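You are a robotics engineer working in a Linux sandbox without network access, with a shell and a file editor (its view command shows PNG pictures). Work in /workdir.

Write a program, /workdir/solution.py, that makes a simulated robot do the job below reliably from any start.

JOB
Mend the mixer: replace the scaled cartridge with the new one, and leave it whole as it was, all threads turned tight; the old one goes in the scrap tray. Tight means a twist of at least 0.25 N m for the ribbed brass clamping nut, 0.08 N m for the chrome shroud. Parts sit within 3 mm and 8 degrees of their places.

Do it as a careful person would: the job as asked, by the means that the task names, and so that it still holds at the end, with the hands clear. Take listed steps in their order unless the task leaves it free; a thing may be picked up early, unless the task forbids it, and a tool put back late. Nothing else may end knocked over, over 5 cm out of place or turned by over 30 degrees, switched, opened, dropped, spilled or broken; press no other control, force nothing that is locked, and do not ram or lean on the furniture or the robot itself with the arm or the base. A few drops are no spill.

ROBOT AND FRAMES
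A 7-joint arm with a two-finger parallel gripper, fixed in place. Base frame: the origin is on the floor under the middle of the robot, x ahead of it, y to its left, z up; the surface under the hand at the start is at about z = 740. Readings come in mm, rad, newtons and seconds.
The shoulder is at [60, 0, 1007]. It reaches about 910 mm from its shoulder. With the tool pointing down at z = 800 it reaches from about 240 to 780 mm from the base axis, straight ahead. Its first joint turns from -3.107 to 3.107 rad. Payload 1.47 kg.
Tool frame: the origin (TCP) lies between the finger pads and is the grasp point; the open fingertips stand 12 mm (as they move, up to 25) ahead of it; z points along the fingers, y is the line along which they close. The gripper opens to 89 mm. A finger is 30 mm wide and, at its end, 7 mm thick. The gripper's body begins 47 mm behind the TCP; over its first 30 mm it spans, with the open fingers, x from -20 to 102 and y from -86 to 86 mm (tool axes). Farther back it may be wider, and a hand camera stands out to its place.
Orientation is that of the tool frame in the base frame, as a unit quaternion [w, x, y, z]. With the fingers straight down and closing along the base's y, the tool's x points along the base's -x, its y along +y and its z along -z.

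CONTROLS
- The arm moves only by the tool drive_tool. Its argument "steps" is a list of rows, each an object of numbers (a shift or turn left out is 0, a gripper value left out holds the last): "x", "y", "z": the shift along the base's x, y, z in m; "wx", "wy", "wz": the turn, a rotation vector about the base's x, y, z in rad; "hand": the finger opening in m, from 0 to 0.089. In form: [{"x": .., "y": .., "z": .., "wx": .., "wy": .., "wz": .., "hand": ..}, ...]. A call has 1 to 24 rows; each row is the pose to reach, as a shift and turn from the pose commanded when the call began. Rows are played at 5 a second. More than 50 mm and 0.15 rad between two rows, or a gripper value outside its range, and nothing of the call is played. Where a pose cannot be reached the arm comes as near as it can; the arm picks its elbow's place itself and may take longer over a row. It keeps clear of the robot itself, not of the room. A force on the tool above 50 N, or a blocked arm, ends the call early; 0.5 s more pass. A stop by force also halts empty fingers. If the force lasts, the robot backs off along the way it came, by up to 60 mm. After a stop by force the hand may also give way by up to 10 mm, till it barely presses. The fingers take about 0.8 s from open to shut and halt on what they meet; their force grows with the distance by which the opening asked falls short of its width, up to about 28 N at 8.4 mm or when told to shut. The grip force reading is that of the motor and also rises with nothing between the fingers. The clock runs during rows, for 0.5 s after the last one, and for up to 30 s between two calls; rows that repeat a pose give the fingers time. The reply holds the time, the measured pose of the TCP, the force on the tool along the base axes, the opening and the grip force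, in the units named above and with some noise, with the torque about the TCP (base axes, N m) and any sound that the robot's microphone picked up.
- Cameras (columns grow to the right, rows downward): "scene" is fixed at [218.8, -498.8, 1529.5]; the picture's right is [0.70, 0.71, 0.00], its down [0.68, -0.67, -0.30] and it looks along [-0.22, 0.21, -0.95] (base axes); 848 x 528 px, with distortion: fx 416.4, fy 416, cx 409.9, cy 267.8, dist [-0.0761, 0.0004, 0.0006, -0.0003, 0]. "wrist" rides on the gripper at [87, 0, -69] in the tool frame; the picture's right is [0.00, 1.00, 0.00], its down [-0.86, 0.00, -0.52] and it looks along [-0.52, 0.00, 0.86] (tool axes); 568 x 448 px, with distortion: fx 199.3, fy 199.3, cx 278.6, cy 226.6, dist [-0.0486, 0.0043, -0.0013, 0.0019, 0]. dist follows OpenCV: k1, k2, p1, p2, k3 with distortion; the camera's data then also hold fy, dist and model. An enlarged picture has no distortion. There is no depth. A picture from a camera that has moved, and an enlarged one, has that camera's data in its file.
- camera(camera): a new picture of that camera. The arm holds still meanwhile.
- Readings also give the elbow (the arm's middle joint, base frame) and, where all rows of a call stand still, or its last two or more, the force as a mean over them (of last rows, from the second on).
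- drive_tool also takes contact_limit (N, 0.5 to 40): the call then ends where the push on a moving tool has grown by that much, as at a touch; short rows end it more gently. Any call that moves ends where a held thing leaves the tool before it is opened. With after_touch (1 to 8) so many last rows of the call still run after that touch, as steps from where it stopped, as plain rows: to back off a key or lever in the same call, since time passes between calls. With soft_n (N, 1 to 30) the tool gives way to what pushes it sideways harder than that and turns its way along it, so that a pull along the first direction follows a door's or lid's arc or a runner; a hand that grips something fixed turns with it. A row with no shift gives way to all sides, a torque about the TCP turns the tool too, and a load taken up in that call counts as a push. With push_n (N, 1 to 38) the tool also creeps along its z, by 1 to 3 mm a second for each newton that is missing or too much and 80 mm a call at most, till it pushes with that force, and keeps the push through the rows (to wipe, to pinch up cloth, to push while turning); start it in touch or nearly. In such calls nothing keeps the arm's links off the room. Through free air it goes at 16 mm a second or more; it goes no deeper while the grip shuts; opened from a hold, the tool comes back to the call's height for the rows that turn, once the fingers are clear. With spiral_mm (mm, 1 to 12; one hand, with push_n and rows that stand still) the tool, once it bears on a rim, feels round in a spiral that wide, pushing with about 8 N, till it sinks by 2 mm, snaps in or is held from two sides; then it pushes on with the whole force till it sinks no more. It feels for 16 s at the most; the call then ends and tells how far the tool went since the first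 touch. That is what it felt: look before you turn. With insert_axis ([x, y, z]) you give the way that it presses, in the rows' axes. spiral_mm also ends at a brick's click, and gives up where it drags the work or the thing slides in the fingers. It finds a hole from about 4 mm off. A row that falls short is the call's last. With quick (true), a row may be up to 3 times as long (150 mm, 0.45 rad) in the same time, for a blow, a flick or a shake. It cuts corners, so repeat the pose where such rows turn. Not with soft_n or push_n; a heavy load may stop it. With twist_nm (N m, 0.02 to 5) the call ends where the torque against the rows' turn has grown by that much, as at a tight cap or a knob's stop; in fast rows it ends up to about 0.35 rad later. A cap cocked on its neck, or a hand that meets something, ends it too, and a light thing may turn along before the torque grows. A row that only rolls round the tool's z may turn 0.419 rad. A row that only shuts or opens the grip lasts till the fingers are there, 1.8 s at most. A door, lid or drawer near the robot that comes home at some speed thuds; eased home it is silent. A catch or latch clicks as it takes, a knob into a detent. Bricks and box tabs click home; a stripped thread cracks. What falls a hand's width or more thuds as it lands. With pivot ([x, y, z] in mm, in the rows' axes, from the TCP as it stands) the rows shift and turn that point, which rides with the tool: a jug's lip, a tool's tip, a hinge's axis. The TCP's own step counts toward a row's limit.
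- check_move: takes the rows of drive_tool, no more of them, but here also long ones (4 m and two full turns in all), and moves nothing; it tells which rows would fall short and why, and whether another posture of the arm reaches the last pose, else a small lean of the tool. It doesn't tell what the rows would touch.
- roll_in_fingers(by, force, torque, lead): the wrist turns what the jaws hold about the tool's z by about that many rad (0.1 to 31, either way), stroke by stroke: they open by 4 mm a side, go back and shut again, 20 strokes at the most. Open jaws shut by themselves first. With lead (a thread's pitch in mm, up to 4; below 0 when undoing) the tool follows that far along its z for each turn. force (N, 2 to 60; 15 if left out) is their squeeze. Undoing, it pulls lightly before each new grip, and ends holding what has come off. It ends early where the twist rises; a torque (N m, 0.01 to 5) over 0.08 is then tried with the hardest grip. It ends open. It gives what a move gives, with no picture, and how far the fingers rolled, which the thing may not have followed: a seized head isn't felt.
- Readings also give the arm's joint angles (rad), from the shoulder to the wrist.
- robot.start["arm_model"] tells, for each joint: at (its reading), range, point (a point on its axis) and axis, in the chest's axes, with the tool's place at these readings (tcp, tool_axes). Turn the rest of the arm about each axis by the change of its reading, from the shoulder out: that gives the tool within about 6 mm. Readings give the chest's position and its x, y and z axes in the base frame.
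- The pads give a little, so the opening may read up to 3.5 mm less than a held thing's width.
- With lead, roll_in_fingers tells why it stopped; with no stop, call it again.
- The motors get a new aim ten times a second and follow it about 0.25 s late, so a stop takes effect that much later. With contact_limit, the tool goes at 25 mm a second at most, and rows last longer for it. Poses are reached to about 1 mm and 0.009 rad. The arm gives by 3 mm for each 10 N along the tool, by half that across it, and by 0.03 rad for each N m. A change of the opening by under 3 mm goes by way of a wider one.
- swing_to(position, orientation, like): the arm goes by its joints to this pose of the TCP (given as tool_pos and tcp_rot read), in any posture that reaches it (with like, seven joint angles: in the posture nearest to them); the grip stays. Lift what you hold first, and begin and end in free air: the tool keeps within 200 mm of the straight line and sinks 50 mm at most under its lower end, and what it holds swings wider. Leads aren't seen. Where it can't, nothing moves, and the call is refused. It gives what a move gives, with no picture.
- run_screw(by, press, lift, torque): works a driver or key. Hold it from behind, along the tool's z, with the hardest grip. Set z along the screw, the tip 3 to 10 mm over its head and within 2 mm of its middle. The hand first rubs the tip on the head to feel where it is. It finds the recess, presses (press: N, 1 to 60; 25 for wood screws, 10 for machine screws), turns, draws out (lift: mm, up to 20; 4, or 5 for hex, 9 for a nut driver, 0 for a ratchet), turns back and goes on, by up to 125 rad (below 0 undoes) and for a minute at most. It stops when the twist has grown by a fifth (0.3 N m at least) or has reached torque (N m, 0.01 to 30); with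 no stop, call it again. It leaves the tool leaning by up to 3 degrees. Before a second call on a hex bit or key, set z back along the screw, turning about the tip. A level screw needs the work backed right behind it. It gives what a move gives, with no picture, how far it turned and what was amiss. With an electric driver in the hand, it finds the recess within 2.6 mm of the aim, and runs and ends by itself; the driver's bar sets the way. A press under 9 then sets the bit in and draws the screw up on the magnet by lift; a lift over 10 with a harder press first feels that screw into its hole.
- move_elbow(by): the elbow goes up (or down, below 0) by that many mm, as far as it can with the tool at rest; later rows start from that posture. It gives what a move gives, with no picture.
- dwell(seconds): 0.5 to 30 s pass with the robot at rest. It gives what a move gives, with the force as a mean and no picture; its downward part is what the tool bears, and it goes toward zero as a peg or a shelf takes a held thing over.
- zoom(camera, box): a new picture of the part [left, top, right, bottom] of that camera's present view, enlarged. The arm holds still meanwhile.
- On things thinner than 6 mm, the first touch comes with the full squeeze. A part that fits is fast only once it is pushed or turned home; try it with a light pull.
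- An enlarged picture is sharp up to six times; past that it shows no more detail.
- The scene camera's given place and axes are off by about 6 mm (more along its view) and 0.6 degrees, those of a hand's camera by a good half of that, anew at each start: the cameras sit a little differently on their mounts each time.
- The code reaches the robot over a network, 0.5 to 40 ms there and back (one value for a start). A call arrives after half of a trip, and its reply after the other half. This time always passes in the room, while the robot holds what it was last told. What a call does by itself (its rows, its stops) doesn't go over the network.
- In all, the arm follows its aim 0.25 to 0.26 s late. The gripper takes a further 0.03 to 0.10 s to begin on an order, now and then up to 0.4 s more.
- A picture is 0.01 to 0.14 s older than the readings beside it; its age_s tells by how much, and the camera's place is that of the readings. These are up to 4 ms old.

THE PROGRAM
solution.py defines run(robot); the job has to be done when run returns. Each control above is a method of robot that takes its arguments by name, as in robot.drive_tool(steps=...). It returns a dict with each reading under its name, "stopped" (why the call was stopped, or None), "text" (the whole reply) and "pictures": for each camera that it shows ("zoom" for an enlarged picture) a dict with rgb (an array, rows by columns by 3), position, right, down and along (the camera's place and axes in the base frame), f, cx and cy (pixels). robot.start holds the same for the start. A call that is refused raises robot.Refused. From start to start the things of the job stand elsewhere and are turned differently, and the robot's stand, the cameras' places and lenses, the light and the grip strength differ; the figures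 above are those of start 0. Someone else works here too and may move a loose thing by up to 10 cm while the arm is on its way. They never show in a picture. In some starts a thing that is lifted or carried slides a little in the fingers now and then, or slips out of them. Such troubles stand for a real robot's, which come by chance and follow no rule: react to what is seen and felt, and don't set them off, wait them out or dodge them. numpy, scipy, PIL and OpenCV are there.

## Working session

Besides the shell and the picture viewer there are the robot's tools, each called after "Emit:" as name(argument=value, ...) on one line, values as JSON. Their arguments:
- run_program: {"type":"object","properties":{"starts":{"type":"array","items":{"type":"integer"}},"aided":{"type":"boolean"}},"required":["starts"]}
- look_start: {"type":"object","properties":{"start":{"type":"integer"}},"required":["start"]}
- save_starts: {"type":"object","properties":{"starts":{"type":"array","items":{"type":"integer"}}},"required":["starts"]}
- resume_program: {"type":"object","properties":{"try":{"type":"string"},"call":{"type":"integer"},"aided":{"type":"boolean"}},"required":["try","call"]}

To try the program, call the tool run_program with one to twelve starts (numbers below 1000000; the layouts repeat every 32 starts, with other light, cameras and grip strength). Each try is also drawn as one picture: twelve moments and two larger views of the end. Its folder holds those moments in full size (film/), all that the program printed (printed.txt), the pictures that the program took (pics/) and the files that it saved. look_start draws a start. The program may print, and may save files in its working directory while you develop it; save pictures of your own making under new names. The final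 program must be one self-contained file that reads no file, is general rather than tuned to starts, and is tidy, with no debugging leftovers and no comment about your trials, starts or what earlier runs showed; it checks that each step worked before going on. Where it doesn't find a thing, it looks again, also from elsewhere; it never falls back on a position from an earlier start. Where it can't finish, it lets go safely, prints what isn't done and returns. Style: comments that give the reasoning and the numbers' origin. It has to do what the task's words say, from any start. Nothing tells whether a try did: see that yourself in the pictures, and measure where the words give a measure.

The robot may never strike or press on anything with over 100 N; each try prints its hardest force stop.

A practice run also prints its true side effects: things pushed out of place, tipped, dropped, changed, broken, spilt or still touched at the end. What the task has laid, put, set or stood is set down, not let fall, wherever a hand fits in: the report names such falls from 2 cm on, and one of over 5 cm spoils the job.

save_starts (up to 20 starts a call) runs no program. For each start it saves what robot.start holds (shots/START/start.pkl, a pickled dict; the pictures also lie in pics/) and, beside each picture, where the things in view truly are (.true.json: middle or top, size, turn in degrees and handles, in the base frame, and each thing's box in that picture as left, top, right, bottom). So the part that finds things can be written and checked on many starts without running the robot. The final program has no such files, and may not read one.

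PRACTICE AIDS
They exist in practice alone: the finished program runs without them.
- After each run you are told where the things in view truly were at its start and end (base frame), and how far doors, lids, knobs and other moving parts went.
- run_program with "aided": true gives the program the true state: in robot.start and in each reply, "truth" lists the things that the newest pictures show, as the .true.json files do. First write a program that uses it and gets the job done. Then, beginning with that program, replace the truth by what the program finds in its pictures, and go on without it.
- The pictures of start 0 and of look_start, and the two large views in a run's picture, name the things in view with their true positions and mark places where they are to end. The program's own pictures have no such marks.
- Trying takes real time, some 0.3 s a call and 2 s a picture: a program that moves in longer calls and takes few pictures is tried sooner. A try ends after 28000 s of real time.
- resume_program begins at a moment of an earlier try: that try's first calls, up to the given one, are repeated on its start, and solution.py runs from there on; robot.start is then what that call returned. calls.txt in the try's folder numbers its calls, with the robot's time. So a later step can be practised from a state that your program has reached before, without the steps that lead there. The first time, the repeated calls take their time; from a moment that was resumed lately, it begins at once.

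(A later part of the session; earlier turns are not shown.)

```bash
cd /workdir && cat src/e_parts.py src/f_find.py
```

```text
# ---------------------------------------------------------------- the things on the table

def mirrored(half):
    return half + [(x, -y, z) for x, y, z in half[::-1]]


# The shapes are measured from enlarged pictures of the parts. The mixer's frame has its origin on
# the table under the axis and x along the spout; lever and cartridge have x along handle and lug.
BODY = Shape([(0, 0), (27, 0), (27, 80), (0, 80)], boxes=[[(26, -15.5, 61), (138.5, 15.5, 70.3)]],
             chains=[mirrored([(-75, 0.1, 5), (-75, 45, 5), (75, 45, 5)])])
NECK = Shape([(18.3, 0), (19.75, 0), (19.75, 21.2), (18.3, 21.2)],
             chains=[[(19.2, y, 11), (19.2, y, 21.2), (17.7, y, 21.2), (17.7, y, 11)] for y in (-4.2, 4.2)])
CARTRIDGE = Shape([(0, 0), (17.4, 0), (17.4, 33.6), (11.8, 33.6), (11.8, 53.6), (0, 54)],
                  boxes=[[(-4.6, -4.6, 54), (4.6, 4.6, 70.8)], [(17, -4, 10.4), (20.4, 4, 21.5)]])
WASHER = Shape([(12.65, 0.3), (17, 0), (17.25, 5.4), (12.55, 5)])
NUT = Shape([(21, 0), (23.9, 0), (23.2, 32.9), (12.65, 32.9), (12.65, 29.8), (21, 29)])
RING = Shape([(12.6, 0.3), (17, 0), (16.95, 7), (12.7, 6.8)])
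SHROUD = Shape([(24.8, 0), (27, 0), (25.5, 51), (21, 54.7), (13, 54.7), (13, 52.3), (21.3, 52.3), (23.5, 42.5)])
LEVER = Shape([(0, 0), (21.8, 0), (20.4, 24.9), (0, 25)],
              chains=[mirrored([(18, 12.2, 24.7), (72.8, 9, 28.6), (77, 7.2, 29.1), (78.8, 3, 29.3)])])

STEM_TOP = 891.0
TRAY = np.array([65.0, 50.0])
TRAY_FLOOR, TRAY_RIM = 744.0, 775.0
TRAY_WALL = np.array([p + UP * 25 for p in grid([*TRAY, 10], 5) if np.any(np.abs(p[:2]) == TRAY)])
# The leaflet's stand covers 420 x 193 and rises to 265 at 60 degrees from its front edge, at -y.
BOARD = np.array([210.0, 96.5])
WEDGE = np.array([(x, y, z) for x in (-210, 210) for y, z in ((-96.5, 0), (96.5, 0), (56.5, 265))])


class Part:
    """A loose part. Its foot is at `seat` when it is in place and at `entry` just above its first
    close fit. Standing, it is held `width` wide with the fingertips `bite` above its foot; lying,
    with the fingers' middle at `waist`. `key` is the direction of its x axis from the spout's,
    where that matters, and `twist` what its thread is to be tightened to."""

    def __init__(self, name, shape, seat, entry, width, bite, waist, key=None, twist=0.0, colour=None):
        self.name, self.shape, self.seat, self.entry = name, shape, seat, entry
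        self.width, self.bite, self.waist = width, bite, waist
        self.key, self.twist, self.colour = key, twist, colour
        # Ring and washer are flat, and alike from both faces.
        self.thin = shape.height < 10
        self.pose = None
        self.tightened = False

    @property
    def middle(self):
        return self.pose.place(self.shape.middle)

    @property
    def upright(self):
        return self.pose.axes[2, 2] > 0.7

    @property
    def lying(self):
        return abs(self.pose.axes[2, 2]) <= 0.7

    def askew(self, pose):
        """The pose tipped about the part's middle, by 14 and 29 degrees to eight sides."""
        middle = Pose(pose.place(self.shape.middle))
        return [Pose(middle.origin, turned(at(angle * unit(k * math.pi / 4), 0))) @ middle.inverse() @ pose
                for angle in (0.25, 0.5) for k in range(8)]

    def grounded(self, pose):
        return pose.lifted(TABLE - pose.place(self.shape.cloud)[:, 2].min())

    def rests(self, xy):
        """For each way it can come to rest on the table with its middle over xy, poses all round."""
        # (attitude, number of directions to try)
        ways = [(STILL, 1 if self.key is None else 60)]
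        if self.shape is LEVER:
            # On its edge, the lever rolls by 9 degrees till the handle's tip lies on the table.
            on_edge = [rotvec_of(turned([0, 0.16, 0]) @ turned([side * math.pi / 2, 0, 0])) for side in (1, -1)]
            ways += [(attitude, 60) for attitude in ([math.pi, 0, 0], *on_edge)]
        else:
            ways.append(([0, -math.pi / 2, 0], 36))
            if self.shape in (NUT, SHROUD):
                ways.append(([math.pi, 0, 0], 1))
        yaw = self.pose.yaw if self.pose else 0.0
        for attitude, count in ways:
            tipped = self.grounded(Pose(STILL, turned(attitude)) @ Pose(-self.shape.middle))
            poses = [Pose.upright(xy, 0, yaw + 2 * math.pi * k / count) @ tipped for k in range(count)]
            # Of a thin part on its edge, the face away from the robot counts as its top: that is easier to turn up.
            yield [pose for pose in poses if not self.thin or pose.axes[:2, 2] @ (xy - SHOULDER) > -1]


def hand_boxes(opening):
    """(low corner, high corner) in the tool frame: the fingers' tips and roots, the body, the arm behind it."""
    tip, inner = tips_ahead(opening), opening / 2
    boxes = [[(-20, -86, -77), (102, 86, -47)], [(-50, -60, -250), (102, 60, -77)]]
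    for front, thick in ((tip, 9), (tip - 15, 16), (tip - 32, 40)):
        boxes += [[(-15, inner, -47), (15, inner + thick, front)], [(-15, -inner - thick, -47), (15, -inner, front)]]
    return np.array(boxes, float)


class Bench:
    """What is known of the things on the table, and of the one in the hand."""

    def __init__(self):
        self.lever = Part("lever", LEVER, 875, 895, 43.4, 2, waist=2, key=0.0)
        # The job asks for 0.08 and 0.25 N m. The shroud meets a hard stop at 0.16, so 0.2 means
        # that it is home; the nut gains 0.035 a degree, and the pads slip on it from about 0.5.
        self.shroud = Part("shroud", SHROUD, 820, 866, 53.5, 18, waist=31, twist=0.2)
        self.nut = Part("clamping nut", NUT, 830, 848, 46.8, 8, waist=21, twist=0.36, colour="brass")
        self.ring = Part("stop ring", RING, 863, 877, 33.2, 0.7, waist=3.5, colour="red")
        self.washer = Part("slip washer", WASHER, 854, 877, 33.6, 0.7, waist=2.7, colour="white")
        self.old = Part("scaled cartridge", CARTRIDGE, 820, 845, 24, 35.5, waist=40, key=math.pi / 2)
        self.new = Part("new cartridge", CARTRIDGE, 820, 845, 24, 35.5, waist=40, key=math.pi / 2, colour="blue")
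        self.cover = [self.lever, self.shroud, self.ring, self.nut, self.washer]
        self.parts = self.cover + [self.old, self.new]
        self.mixer = self.tray = self.board = None
        # The part in the hand, its pose in the tool frame, and the opening that holds it.
        self.held, self.grip, self.held_width = None, None, 0.0

    def seat(self, part):
        return Pose.upright(self.mixer.xy, part.seat, self.mixer.yaw + (part.key or 0.0))

    @property
    def table(self):
        """The mixer's frame, or that turned by half, so that y points away from the robot.
        In it the table reaches about 700 to either side, and from 340 to 380 to the front."""
        return self.mixer @ Pose.upright([0, 0], 0, math.pi * (self.mixer.local(at(SHOULDER, 0))[1] > 0))

    def on_table(self, xy):
        x, y, _ = self.table.local(at(xy, 0))
        return abs(x) < 660 and y > -340

    def on_mixer(self, part):
        return part.pose is not None and length(part.middle[:2] - self.mixer.xy) < 25 and part.middle[2] > 815

    def in_tray(self, part):
        return bool(np.all(np.abs(self.tray.local(part.middle)[:2]) < TRAY - 12)) and part.middle[2] < TRAY_RIM + 15

    def things(self, but=None, near=None):
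        """(shape, pose) of the mixer and of the parts that are neither `but` nor in the hand."""
        if self.mixer is None:
            return []
        parts = [p for p in self.parts if p.pose is not None and p is not but and p is not self.held]
        things = [(BODY, self.mixer), (NECK, self.seat(self.new))] + [(p.shape, p.pose) for p in parts]
        return [thing for thing in things if near is None or length(thing[1].xy - near) < 130]

    def has_room(self, part, pose):
        """False where the part would have the mixer or the tray's wall right inside it."""
        walls = [self.mixer.place(BODY.cloud)] + ([self.tray.place(TRAY_WALL)] if self.tray else [])
        points, shape = pose.local(np.vstack(walls)), part.shape
        return np.sum((np.hypot(points[:, 0], points[:, 1]) < shape.radius - 7)
                      & (points[:, 2] > 3) & (points[:, 2] < shape.height - 3)) < 3

    def obstacles(self, but=None):
        """Points all over the things on the table."""
        clouds = [np.zeros((1, 3))] + [pose.place(shape.cloud) for shape, pose in self.things(but)]
        if self.tray is not None:
            clouds.append(self.tray.place(TRAY_WALL))
        if self.board is not None:
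            # It is found to about 10 mm, so it is taken 15 larger all round.
            block = grid([*(BOARD + 15), 135], 15) + UP * 135
            slope = (block[:, 1] + BOARD[1] + 15) * math.tan(math.pi / 3) - block[:, 2]
            shell = (slope >= 0) & ((slope < 30) | (np.abs(block[:, 0]) > BOARD[0]))
            clouds.append(self.board.place(block[shell]))
        return np.vstack(clouds)

    def lowest(self, tool, opening):
        """The height of the lowest corner of the fingers or of what they hold."""
        tips = grid([1, 1, 0], 1) * [15, opening / 2 + 7, 0] + UP * tips_ahead(opening)
        points = tips if self.held is None else np.vstack([tips, self.grip.place(self.held.shape.cloud)])
        return tool.place(points)[:, 2].min()


def hand_gap(tool, opening, obstacles):
    """The least distance from hand and wrist to the obstacles; 100 stands for any more than that."""
    near = tool.local(obstacles[np.linalg.norm(obstacles - tool.origin, axis=1) < 420])
    boxes = hand_boxes(opening)
    outside = np.maximum(np.maximum(boxes[:, 0] - near[:, None], near[:, None] - boxes[:, 1]), 0)
    wrist = np.linalg.norm(near - tool.local(wrist_of(tool)), axis=1) - 60
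    return min(np.linalg.norm(outside, axis=-1).min(initial=100), wrist.min(initial=100))


# ---------------------------------------------------------------- getting about and finding things

# No loose thing stands taller than the cartridge, 812, so above this height only known ones are in the way.
FREE = 828.0
# The foot of a part on its way onto or off the mixer waits this high, clear of the stem.
HOVER = STEM_TOP + 20
# A part that is there has 0.6 of its edges confirmed or more, other things up to 0.47.
SURE = 0.56


def ball(middle, radius):
    return middle + radius * np.vstack([np.eye(3), -np.eye(3), grid([1, 1, 1], 1) / math.sqrt(3)])


class Pilot:
    """Takes the hand through free air."""

    def __init__(self, arm, bench):
        self.arm, self.bench = arm, bench

    def gaps(self, tools, opening):
        """The room that the hand, with what it holds, has at each pose."""
        bench = self.bench
        obstacles = bench.obstacles()
        gaps = np.array([hand_gap(tool, opening, obstacles) for tool in tools])
        if bench.held:
            points = np.array([(tool @ bench.grip).place(bench.held.shape.cloud) for tool in tools])
            gaps = np.minimum(gaps, cKDTree(obstacles).query(points, distance_upper_bound=100)[0].min(1))
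        return gaps

    def raised(self, tool, level, opening):
        """The pose, lifted so far that nothing of the hand or its load is lower than `level`."""
        return tool.lifted(max(0.0, level - self.bench.lowest(tool, opening)))

    def go(self, goal, opening=None):
        """A hand that tips outward takes the wrist through its straight position. Unless that is done in
        the arm's own plane, the wrist turns over, and the arm reaches less far."""
        arm = self.arm
        wide = max(arm.opening, opening or 0)

        def righted(tool):
            return within_reach(self.raised(hand_at(tool.xy, tool.z, tool.yaw), FREE, wide))

        if posture(arm.tool)[5] < 0.4:
            self.travel(righted(arm.tool), opening)
        if not arm.raise_elbow():
            self.unwind(outward(arm.tool.xy))
        if posture(goal)[5] < 0.4:
            self.travel(righted(goal), opening)
            arm.raise_elbow(0.12)
        self.travel(goal, opening)

    def unwind(self, out):
        """Brings the arm into its plain posture, facing `out`. That may swing
        the tool 200 wide and 50 down, so it is done high up and near the robot."""
        aloft = hand_at(SHOULDER + 350 * unit(out), 1100, out)
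        with contextlib.suppress(Trouble):
            self.travel(hand_at(aloft.xy, aloft.z, out - roll_of(self.arm.tool)), None)
        self.arm.swing(aloft, posture(aloft))

    def travel(self, goal, opening):
        """Straight to the goal if that way is clear, else over the stem (892), the lever (909) or the leaflet (1005)."""
        start = self.arm.tool
        wide = max(self.arm.opening, opening or 0)
        enough = min(16, *(self.gaps([start, goal], wide) - 1))
        routes = []
        for level in (0, HOVER, 930, 1030):
            corners = [within_reach(self.raised(end, level, wide)) for end in (start, goal)
                       if self.bench.lowest(end, wide) < level - 3] + [goal]
            tools = [tool for a, b in zip([start] + corners, corners) for tool in way(a, b, roll_of(a), step=25)]
            routes.append((min(self.gaps(tools, wide).min(), enough), corners))
            if routes[-1][0] >= enough:
                break
        for corner in max(routes, key=lambda route: route[0])[1]:
            self.arm.raise_elbow()
            # A load is carried at little over half speed.
            self.arm.move(corner, opening, step=28 if self.bench.held else 45)

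    def lookout(self, xy, z, heading):
        """A pose for the camera, as near to the one wished for as reach and room allow."""
        opening = self.arm.opening if self.bench.held else 89
        tools = [within_reach(hand_at(xy, height, heading)) for height in np.arange(z, 1070, 30)]
        return tools[int(np.argmax(np.minimum(self.gaps(tools, opening), 18)))]

    def round_about(self, xy, z, turns):
        """Stops over a place with the camera turned so far from outward, in the order of least turning."""
        for turn in sorted(turns, reverse=bool(self.arm.roll < 0)):
            self.go(self.lookout(xy, z, outward(xy) + turn), None if self.bench.held else 89)
            yield


class Finder:
    """Finds the things in the hand camera's pictures and notes them on the bench."""

    def __init__(self, pilot):
        self.pilot, self.arm, self.bench = pilot, pilot.arm, pilot.bench
        # The table's colour in the hand camera, which all other colours are measured against.
        self.grey = None

    def survey(self):
        """Finds the mixer, the leaflet, the tray and the new cartridge before anything is touched."""
        arm, bench = self.arm, self.bench
        for guess in self.plate_guesses():
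            views = self.measure_mixer(guess)
            if views:
                break
        else:
            raise Trouble("the mixer was not found")
        for part in bench.cover + [bench.old]:
            part.pose = bench.seat(part)
        self.grey = Map(views[0], bench.mixer.xy, 250, 6, TABLE).grey
< truncated lines 289-298 >
...def plate_guesses(self):
        """Places where the plate seems to be: in the first pictures, then in new ones from all round."""
        def guesses(view):
            under = view.frame.origin[:2] + 150 * view.frame.axes[:2, 2]
            grey = Map(view, under, 220, 6, TABLE).grey
            return plates(Map(view, SHOULDER, 850, 5, RIVET_Z, grey))[:2]

        arm, pictures = self.arm, self.arm.robot.start["pictures"]
        yield from guesses(arm.view(pictures["wrist"]))
        yield from guesses(View(pictures["scene"], camera_frame(pictures["scene"])))
        for angle in (0, 0.7, 1.4, -0.7, -1.4, -2.1, 2.1):
            arm.move(hand_at(SHOULDER + 520 * unit(angle), 1060, angle))
            yield from guesses(arm.look())

    def measure_mixer(self, guess):
        """Measures the mixer's pose and the camera's mount from the rivets, seen from five sides.
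        Gives the wide pictures taken on the way, or nothing if there is no mixer at the guess."""
        arm = self.arm
        out = outward(guess.xy)
        self.pilot.unwind(out)
        # The fingertips pass over the leaflet; the camera stands over the mixer and sees all four rivets.
        arm.move(within_reach(hand_at(guess.xy - 70 * unit(out), 1040, out)), 89)
        wide = [arm.look()]
        found = plates(Map(wide[0], guess.xy, 200, 2.5, RIVET_Z))
        if not found:
            return None
        plate = np.array([*found[0].xy, found[0].yaw])
        area = found[0].place(grid([1, 1, 0], 1) * [*(PLATE + 15), 0])
        close = [arm.zoom(area)]

        def sightings(within):
            return [(view, k, pixel) for view in close for k, rivet in enumerate(rivet_places(plate))
                    if (pixel := find_rivet(view, rivet, within)) is not None]

        if len(first := sightings(14)) < 2:
            return None
        plate = fit_plate(first, [], plate)[0]
        # The hand also shifts between the views, or a turn of the mount would pass for a turn of the mixer.
        for turn, aside, z in ((-3, -0.8, 965), (-1, 0.8, 935), (1, -0.8, 935), (3, 0.8, 965)):
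            arm.move(hand_at(plate[:2] - 55 * unit(out + aside), z, out + turn * math.pi / 4))
            wide.append(arm.look())
            close.append(arm.zoom(area))
        for within, reach in ((12, 0), (3, 3), (2, 1.2)):
            seen = sightings(within)
            if len(seen) < 6:
                return None
            plate, mount, off = fit_plate(seen, [sight_fingertips(view, reach) for view in wide if reach], plate)
            for view in wide + close:
                view.remount(mount)
        if np.median(off) > 0.7:
            return None
        arm.mount = mount
        # The plate looks the same from both ends; the spout and the lever's handle do not.
        self.bench.mixer = max((Pose.upright(plate[:2], TABLE, plate[2] + turn) for turn in (0, math.pi)),
                               key=lambda pose: support(BODY, wide, pose, reach=1)
                               + support(LEVER, wide, pose.lifted(self.bench.lever.seat - TABLE), reach=1))
        return wide

    def note_board(self, views):
        """The leaflet's stand is a white wedge behind the mixer, about parallel to the plate. It stands
        where, cast onto the table from each viewpoint, it covers most white and least bare table."""
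        back = self.bench.table
        maps = [Map(view, back.xy, 450, 6, TABLE, Map(view, back.xy, 200, 6, TABLE).grey) for view in views]
        # Beyond the table's edges floor and wall are light too. The stand's shaded inside is barely so.
        cells = maps[0].xy - back.xy
        near = (np.linalg.norm(cells, axis=-1) < 450) & (cells @ back.axes[:2, 1] > -120)
        votes = [near * (1.0 * (flat.light > 0.2) - (flat.bare & (flat.light < 0.1))) for flat in maps]

        def misfit(p):
            corners = (back @ Pose.upright(p[:2], 0, p[2])).place(WEDGE)
            return -sum(np.mean(vote * flat.behind(corners)) for flat, vote in zip(maps, votes))

        fit = optimize.differential_evolution(misfit, [(-600, 600), (60, 500), (-0.45, 0.45)],
                                              popsize=25, maxiter=40, seed=0, polish=False)
        self.bench.board = back @ Pose.upright(fit.x[:2], 0, fit.x[2]) if fit.fun < -0.005 else None

    def note_tray(self, views, middle, half):
        maps = [Map(view, middle, half, 3, TRAY_RIM - 5, self.grey) for view in views]
        red = agreed(maps, [flat.red for flat in maps])
        found = rectangles(maps[0], red, red, TRAY)
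        if found and found[0][0] > 0.55:
            self.bench.tray = found[0][1]
            return True
        return False

    def stations(self):
        """Places from which all of the table within reach is seen."""
        table = self.bench.table
        x = table.local(at(SHOULDER, 0))[0]
        places = [(x, -150), (0, 0), (max(x - 400, -550), -150), (min(x + 400, 550), -150), (x, 100)]
        return [table.place(at(xy, 0))[:2] for xy in places]

    def find_tray(self):
        """Looks for the tray where it was, with the camera right over it, and then all round."""
        last = [] if self.bench.tray is None else [self.bench.tray.xy]
        for xy in last + self.stations():
            for turns in ([0], [-1.8, 1.8]):
                stops = self.pilot.round_about(xy - 70 * unit(outward(xy)), 960, turns)
                if self.note_tray([self.arm.look() for _ in stops], xy, 350):
                    return
        raise Trouble("the scrap tray was not found")

    def explained(self, flat, part):
        """The cells of a map that are taken up by known things other than the part."""
        bench, body = self.bench, BODY.cloud
        # Column, spout and plate; a colour shows well enough against the plate.
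        pieces = [np.hypot(body[:, 0], body[:, 1]) < 28, body[:, 2] > 60] + ([] if part.colour else [body[:, 2] < 10])
        clouds = [bench.mixer.place(body[piece]) for piece in pieces]
        clouds += [pose.place(shape.cloud) for shape, pose in bench.things(but=part)[1:]]
        clouds += [bench.board.place(WEDGE)] if bench.board else []
        taken = np.any([flat.behind(cloud) for cloud in clouds], axis=0)
        if bench.tray and part.colour in (None, "red"):
            taken |= flat.red & flat.behind(bench.tray.place(grid([1, 1, 1], 1) * [*(TRAY + 8), 18] + UP * 18))
        return flat.grown(taken, 9)

    def candidates(self, part, views, middle):
        """Places, likeliest first, where wide views agree on something new of the part's colour, or of any."""
        maps = [Map(view, middle, 450, 3, TABLE + 12, self.grey) for view in views]
        for flat in maps:
            flat.seen &= ~self.explained(flat, part)
        # Seen from different sides, the top of a thing falls on different cells.
        masks = [flat.grown(getattr(flat, part.colour or "uneven") & flat.seen, 10) for flat in maps]
        places = [blob.mean(0) for blob in maps[0].blobs(agreed(maps, masks) > 0.7, 400) if np.ptp(blob, axis=0).max() < 200]
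        places = [xy for xy in places if 240 < length(xy - SHOULDER) < 880 and self.bench.on_table(xy)]
        fits = []
        for xy in sorted(places, key=lambda xy: length(xy - middle))[:6]:
            others = self.bench.things(but=part, near=xy)
            poses = [search(part.shape, views, poses[::2], grid([30, 30, 0], 3), 3, others) for poses in part.rests(xy)]
            fits.append(max(((support(part.shape, views, pose, others=others)[0], pose) for pose in poses
                             if self.bench.has_room(part, pose)), key=lambda fit: fit[0], default=(0, None)))
        return [pose.place(part.shape.middle)[:2] for score, pose in sorted(fits, key=lambda fit: -fit[0]) if score > 0.4]

    def close_views(self, part, middle, radius):
        """Enlarged pictures from above. Two sides do for a round part; the cartridge's lug
        may hide from them, and the lever has too few sharp edges."""
        turns = (-0.9, 0.9) if part.key is None else (-2.0, 0.0, 2.0)
        top = max(middle[2] + part.shape.height / 2, STEM_TOP if middle[2] > 815 else 0)
        return [self.arm.zoom(ball(middle, radius))
                for _ in self.pilot.round_about(middle[:2], max(top + 38, 860), turns)]

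    def look_on_table(self, part, xy):
        """(support, pose) from a close look for the part, in any attitude, within 24 mm of a place."""
        shape = part.shape
        views = self.close_views(part, at(xy, TABLE + min(shape.middle[2], 25)), shape.size + 22)
        others = self.bench.things(but=part, near=xy)
        fits = []
        for poses in part.rests(xy):
            turn = 0.1 * (len(poses) > 1)
            fit = best_fit(shape, views, poses, [24, 24, 0], [3, 3, 0, 0, 0, turn], others=others)
            # It may also rest on the plate or in the tray, 5 mm higher, or on their edge.
            fits.append(plainer(fit, best_fit(shape, views, [fit[1].lifted(3)], [4, 4, 3],
                                              [3, 3, 3, 0.1, 0.1, turn], others=others)))
        fits.sort(key=lambda fit: -fit[0] * self.bench.has_room(part, fit[1]))
        if 0.2 < fits[0][0] < SURE:
            # It may lean on something.
            poses = [part.grounded(pose) for _, rest in fits[:2] for pose in part.askew(rest)]
            fits[0] = plainer(fits[0], best_fit(shape, views, poses, [12, 12, 0], [3, 3, 3, 0.1, 0.1, 0.1], others=others))
        score, pose = fits[0]
        if shape is CARTRIDGE:
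            # The square stem fits at each quarter turn, the lug only at one.
            count = 4 if pose.axes[2, 2] > 0.7 else 12
            poses = [pose @ Pose.upright([0, 0], 0, 2 * math.pi * k / count) for k in range(count)]
            pose = max(poses, key=lambda pose: support(shape, views, pose, reach=0.5, others=others, most=2000))
            score, pose = best_fit(shape, views, [pose], [0, 0, 0], [1, 1, 0, 0, 0, 0.1], pose.axes, others)
        # This also catches a part that was moved between the pictures.
        score = min(score, least_support(shape, views, pose, others) + 0.12)
        return score * (self.has_colour(part, pose, views[-1]) and self.bench.has_room(part, pose)), pose

    def has_colour(self, part, pose, view):
        """Only their colour tells ring from washer, and the new cartridge from the old. It fills a quarter of the outline or more."""
        middle = pose.place(part.shape.middle)
        flat = Map(view, middle[:2], 80, 1, middle[2], self.grey)
        inside = flat.behind(pose.place(part.shape.cloud)) & flat.seen
        return (np.sum(getattr(flat, part.colour or "blue") & inside) > 0.12 * np.sum(inside)) == bool(part.colour)

    def look_on_mixer(self, part):
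        """(support, pose) from a close look for the part in its place, or caught anywhere above it."""
        shape, seat = part.shape, self.bench.seat(part)
        rise = (part.entry - part.seat) / 2 + 2
        views = self.close_views(part, seat.place(shape.middle) + UP * 8, shape.size + 14)
        others = self.bench.things(but=part, near=seat.xy)
        turn = 0.1 * (part.key is not None)
        seats = [seat.moved(STILL, UP * k * turn / 3) for k in (range(-6, 7) if turn else [0])]
        # The lever sags by 3 degrees on its stem.
        fit = best_fit(shape, views, seats, [1, 1, 3], [1, 1, 2, 0, 0.05 * (shape is LEVER), turn], seat.axes, others)
        free = [3, 3, 3, 0.1, 0.1, turn]
        fit = plainer(fit, best_fit(shape, views, [pose.lifted(rise) for pose in seats], [6, 6, rise], free, others=others))

        def too_low(pose):
            """What seems to sit lower than the part's place is the rim of the part below."""
            return seat.local(pose.place(shape.middle))[2] < shape.middle[2] - 2.2

        if fit[0] < SURE or too_low(fit[1]):
            # It may hang askew on the cartridge's neck or stem.
            rise = (STEM_TOP - part.seat) / 2
            fit = plainer(fit, best_fit(shape, views, part.askew(seat.lifted(rise)), [12, 12, rise], free, others=others))
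        return (0.0, seat) if too_low(fit[1]) else fit

    def looks(self, part):
        """Close looks for the part: where it was last, then round that place, then all over the table."""
        bench = self.bench
        last = part.middle if part.pose else at(bench.mixer.xy, TABLE)
        if bench.on_mixer(part) and part.pose.z < STEM_TOP:
            yield self.look_on_mixer(part)
        if part.pose and last[2] < 815:
            yield self.look_on_table(part, last[:2])
        tried = []
        for count, station in enumerate([last[:2]] + self.stations()):
            views = [self.arm.look() for _ in self.pilot.round_about(station, 980, (-2.0, 0.0, 2.0))]
            for xy in self.candidates(part, views, station)[:2]:
                # It may still have been rolling at the first look, so a place gets two.
                if sum(length(xy - other) < 20 for other in tried) < 2:
                    tried.append(xy)
                    yield self.look_on_table(part, xy)
            if count == 0 and last[2] > 815 and length(last[:2] - bench.mixer.xy) < 60:
                yield self.look_on_mixer(part)
            if count == 0 and length(last[:2] - bench.tray.xy) < 120:
                yield self.look_on_table(part, bench.tray.xy)

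    def find(self, part):
        """A doubtful sighting counts where the part was expected, or when no look finds better."""
        best = 0.0, None
        for score, pose in self.looks(part):
            if part.pose and length(pose.origin - part.pose.origin) < 4:
                score += 0.1
            best = max(best, (score, pose), key=lambda fit: fit[0])
            if score > SURE:
                break
        part.pose = best[1] if best[0] > 0.48 else None
        if part.pose is None:
            raise Lost(f"the {part.name} was not found")

    def look_in_hand(self):
        """Measures how the part lies in the fingers now, for it may have slid."""
        bench, tool = self.bench, self.arm.tool
        if abs(self.arm.opening - bench.held_width) > 2.5:
            raise Trouble(f"the fingers do not hold the {bench.held.name}")
        shape, pose = bench.held.shape, tool @ bench.grip
        views = [self.arm.zoom(ball(pose.place(shape.middle), min(shape.size, 40) + 8))]
        turn = 0.1 * (bench.held.key is not None and bench.grip.tilt < 0.7)
        # The pads centre it between them and its weight draws it along them; all else is rare.
        plain = best_fit(shape, views, [pose], [0, 1, 8], [0, 1, 3, 0, 0, turn], tool.axes)
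        pads = tool @ Pose(UP * 15)
        swung = [pads @ Pose(STILL, turned([0, pitch, 0])) @ pads.inverse() @ pose for pitch in np.arange(-4, 5) * 0.12]
        score, pose = plainer(plain, best_fit(shape, views, swung, [6, 0, 8], [3, 1, 3, 0.02, 0.1, turn], tool.axes))
        if score < 0.3:
            raise Trouble(f"the {bench.held.name} is not seen in the fingers")
        bench.grip = tool.inverse() @ pose
```

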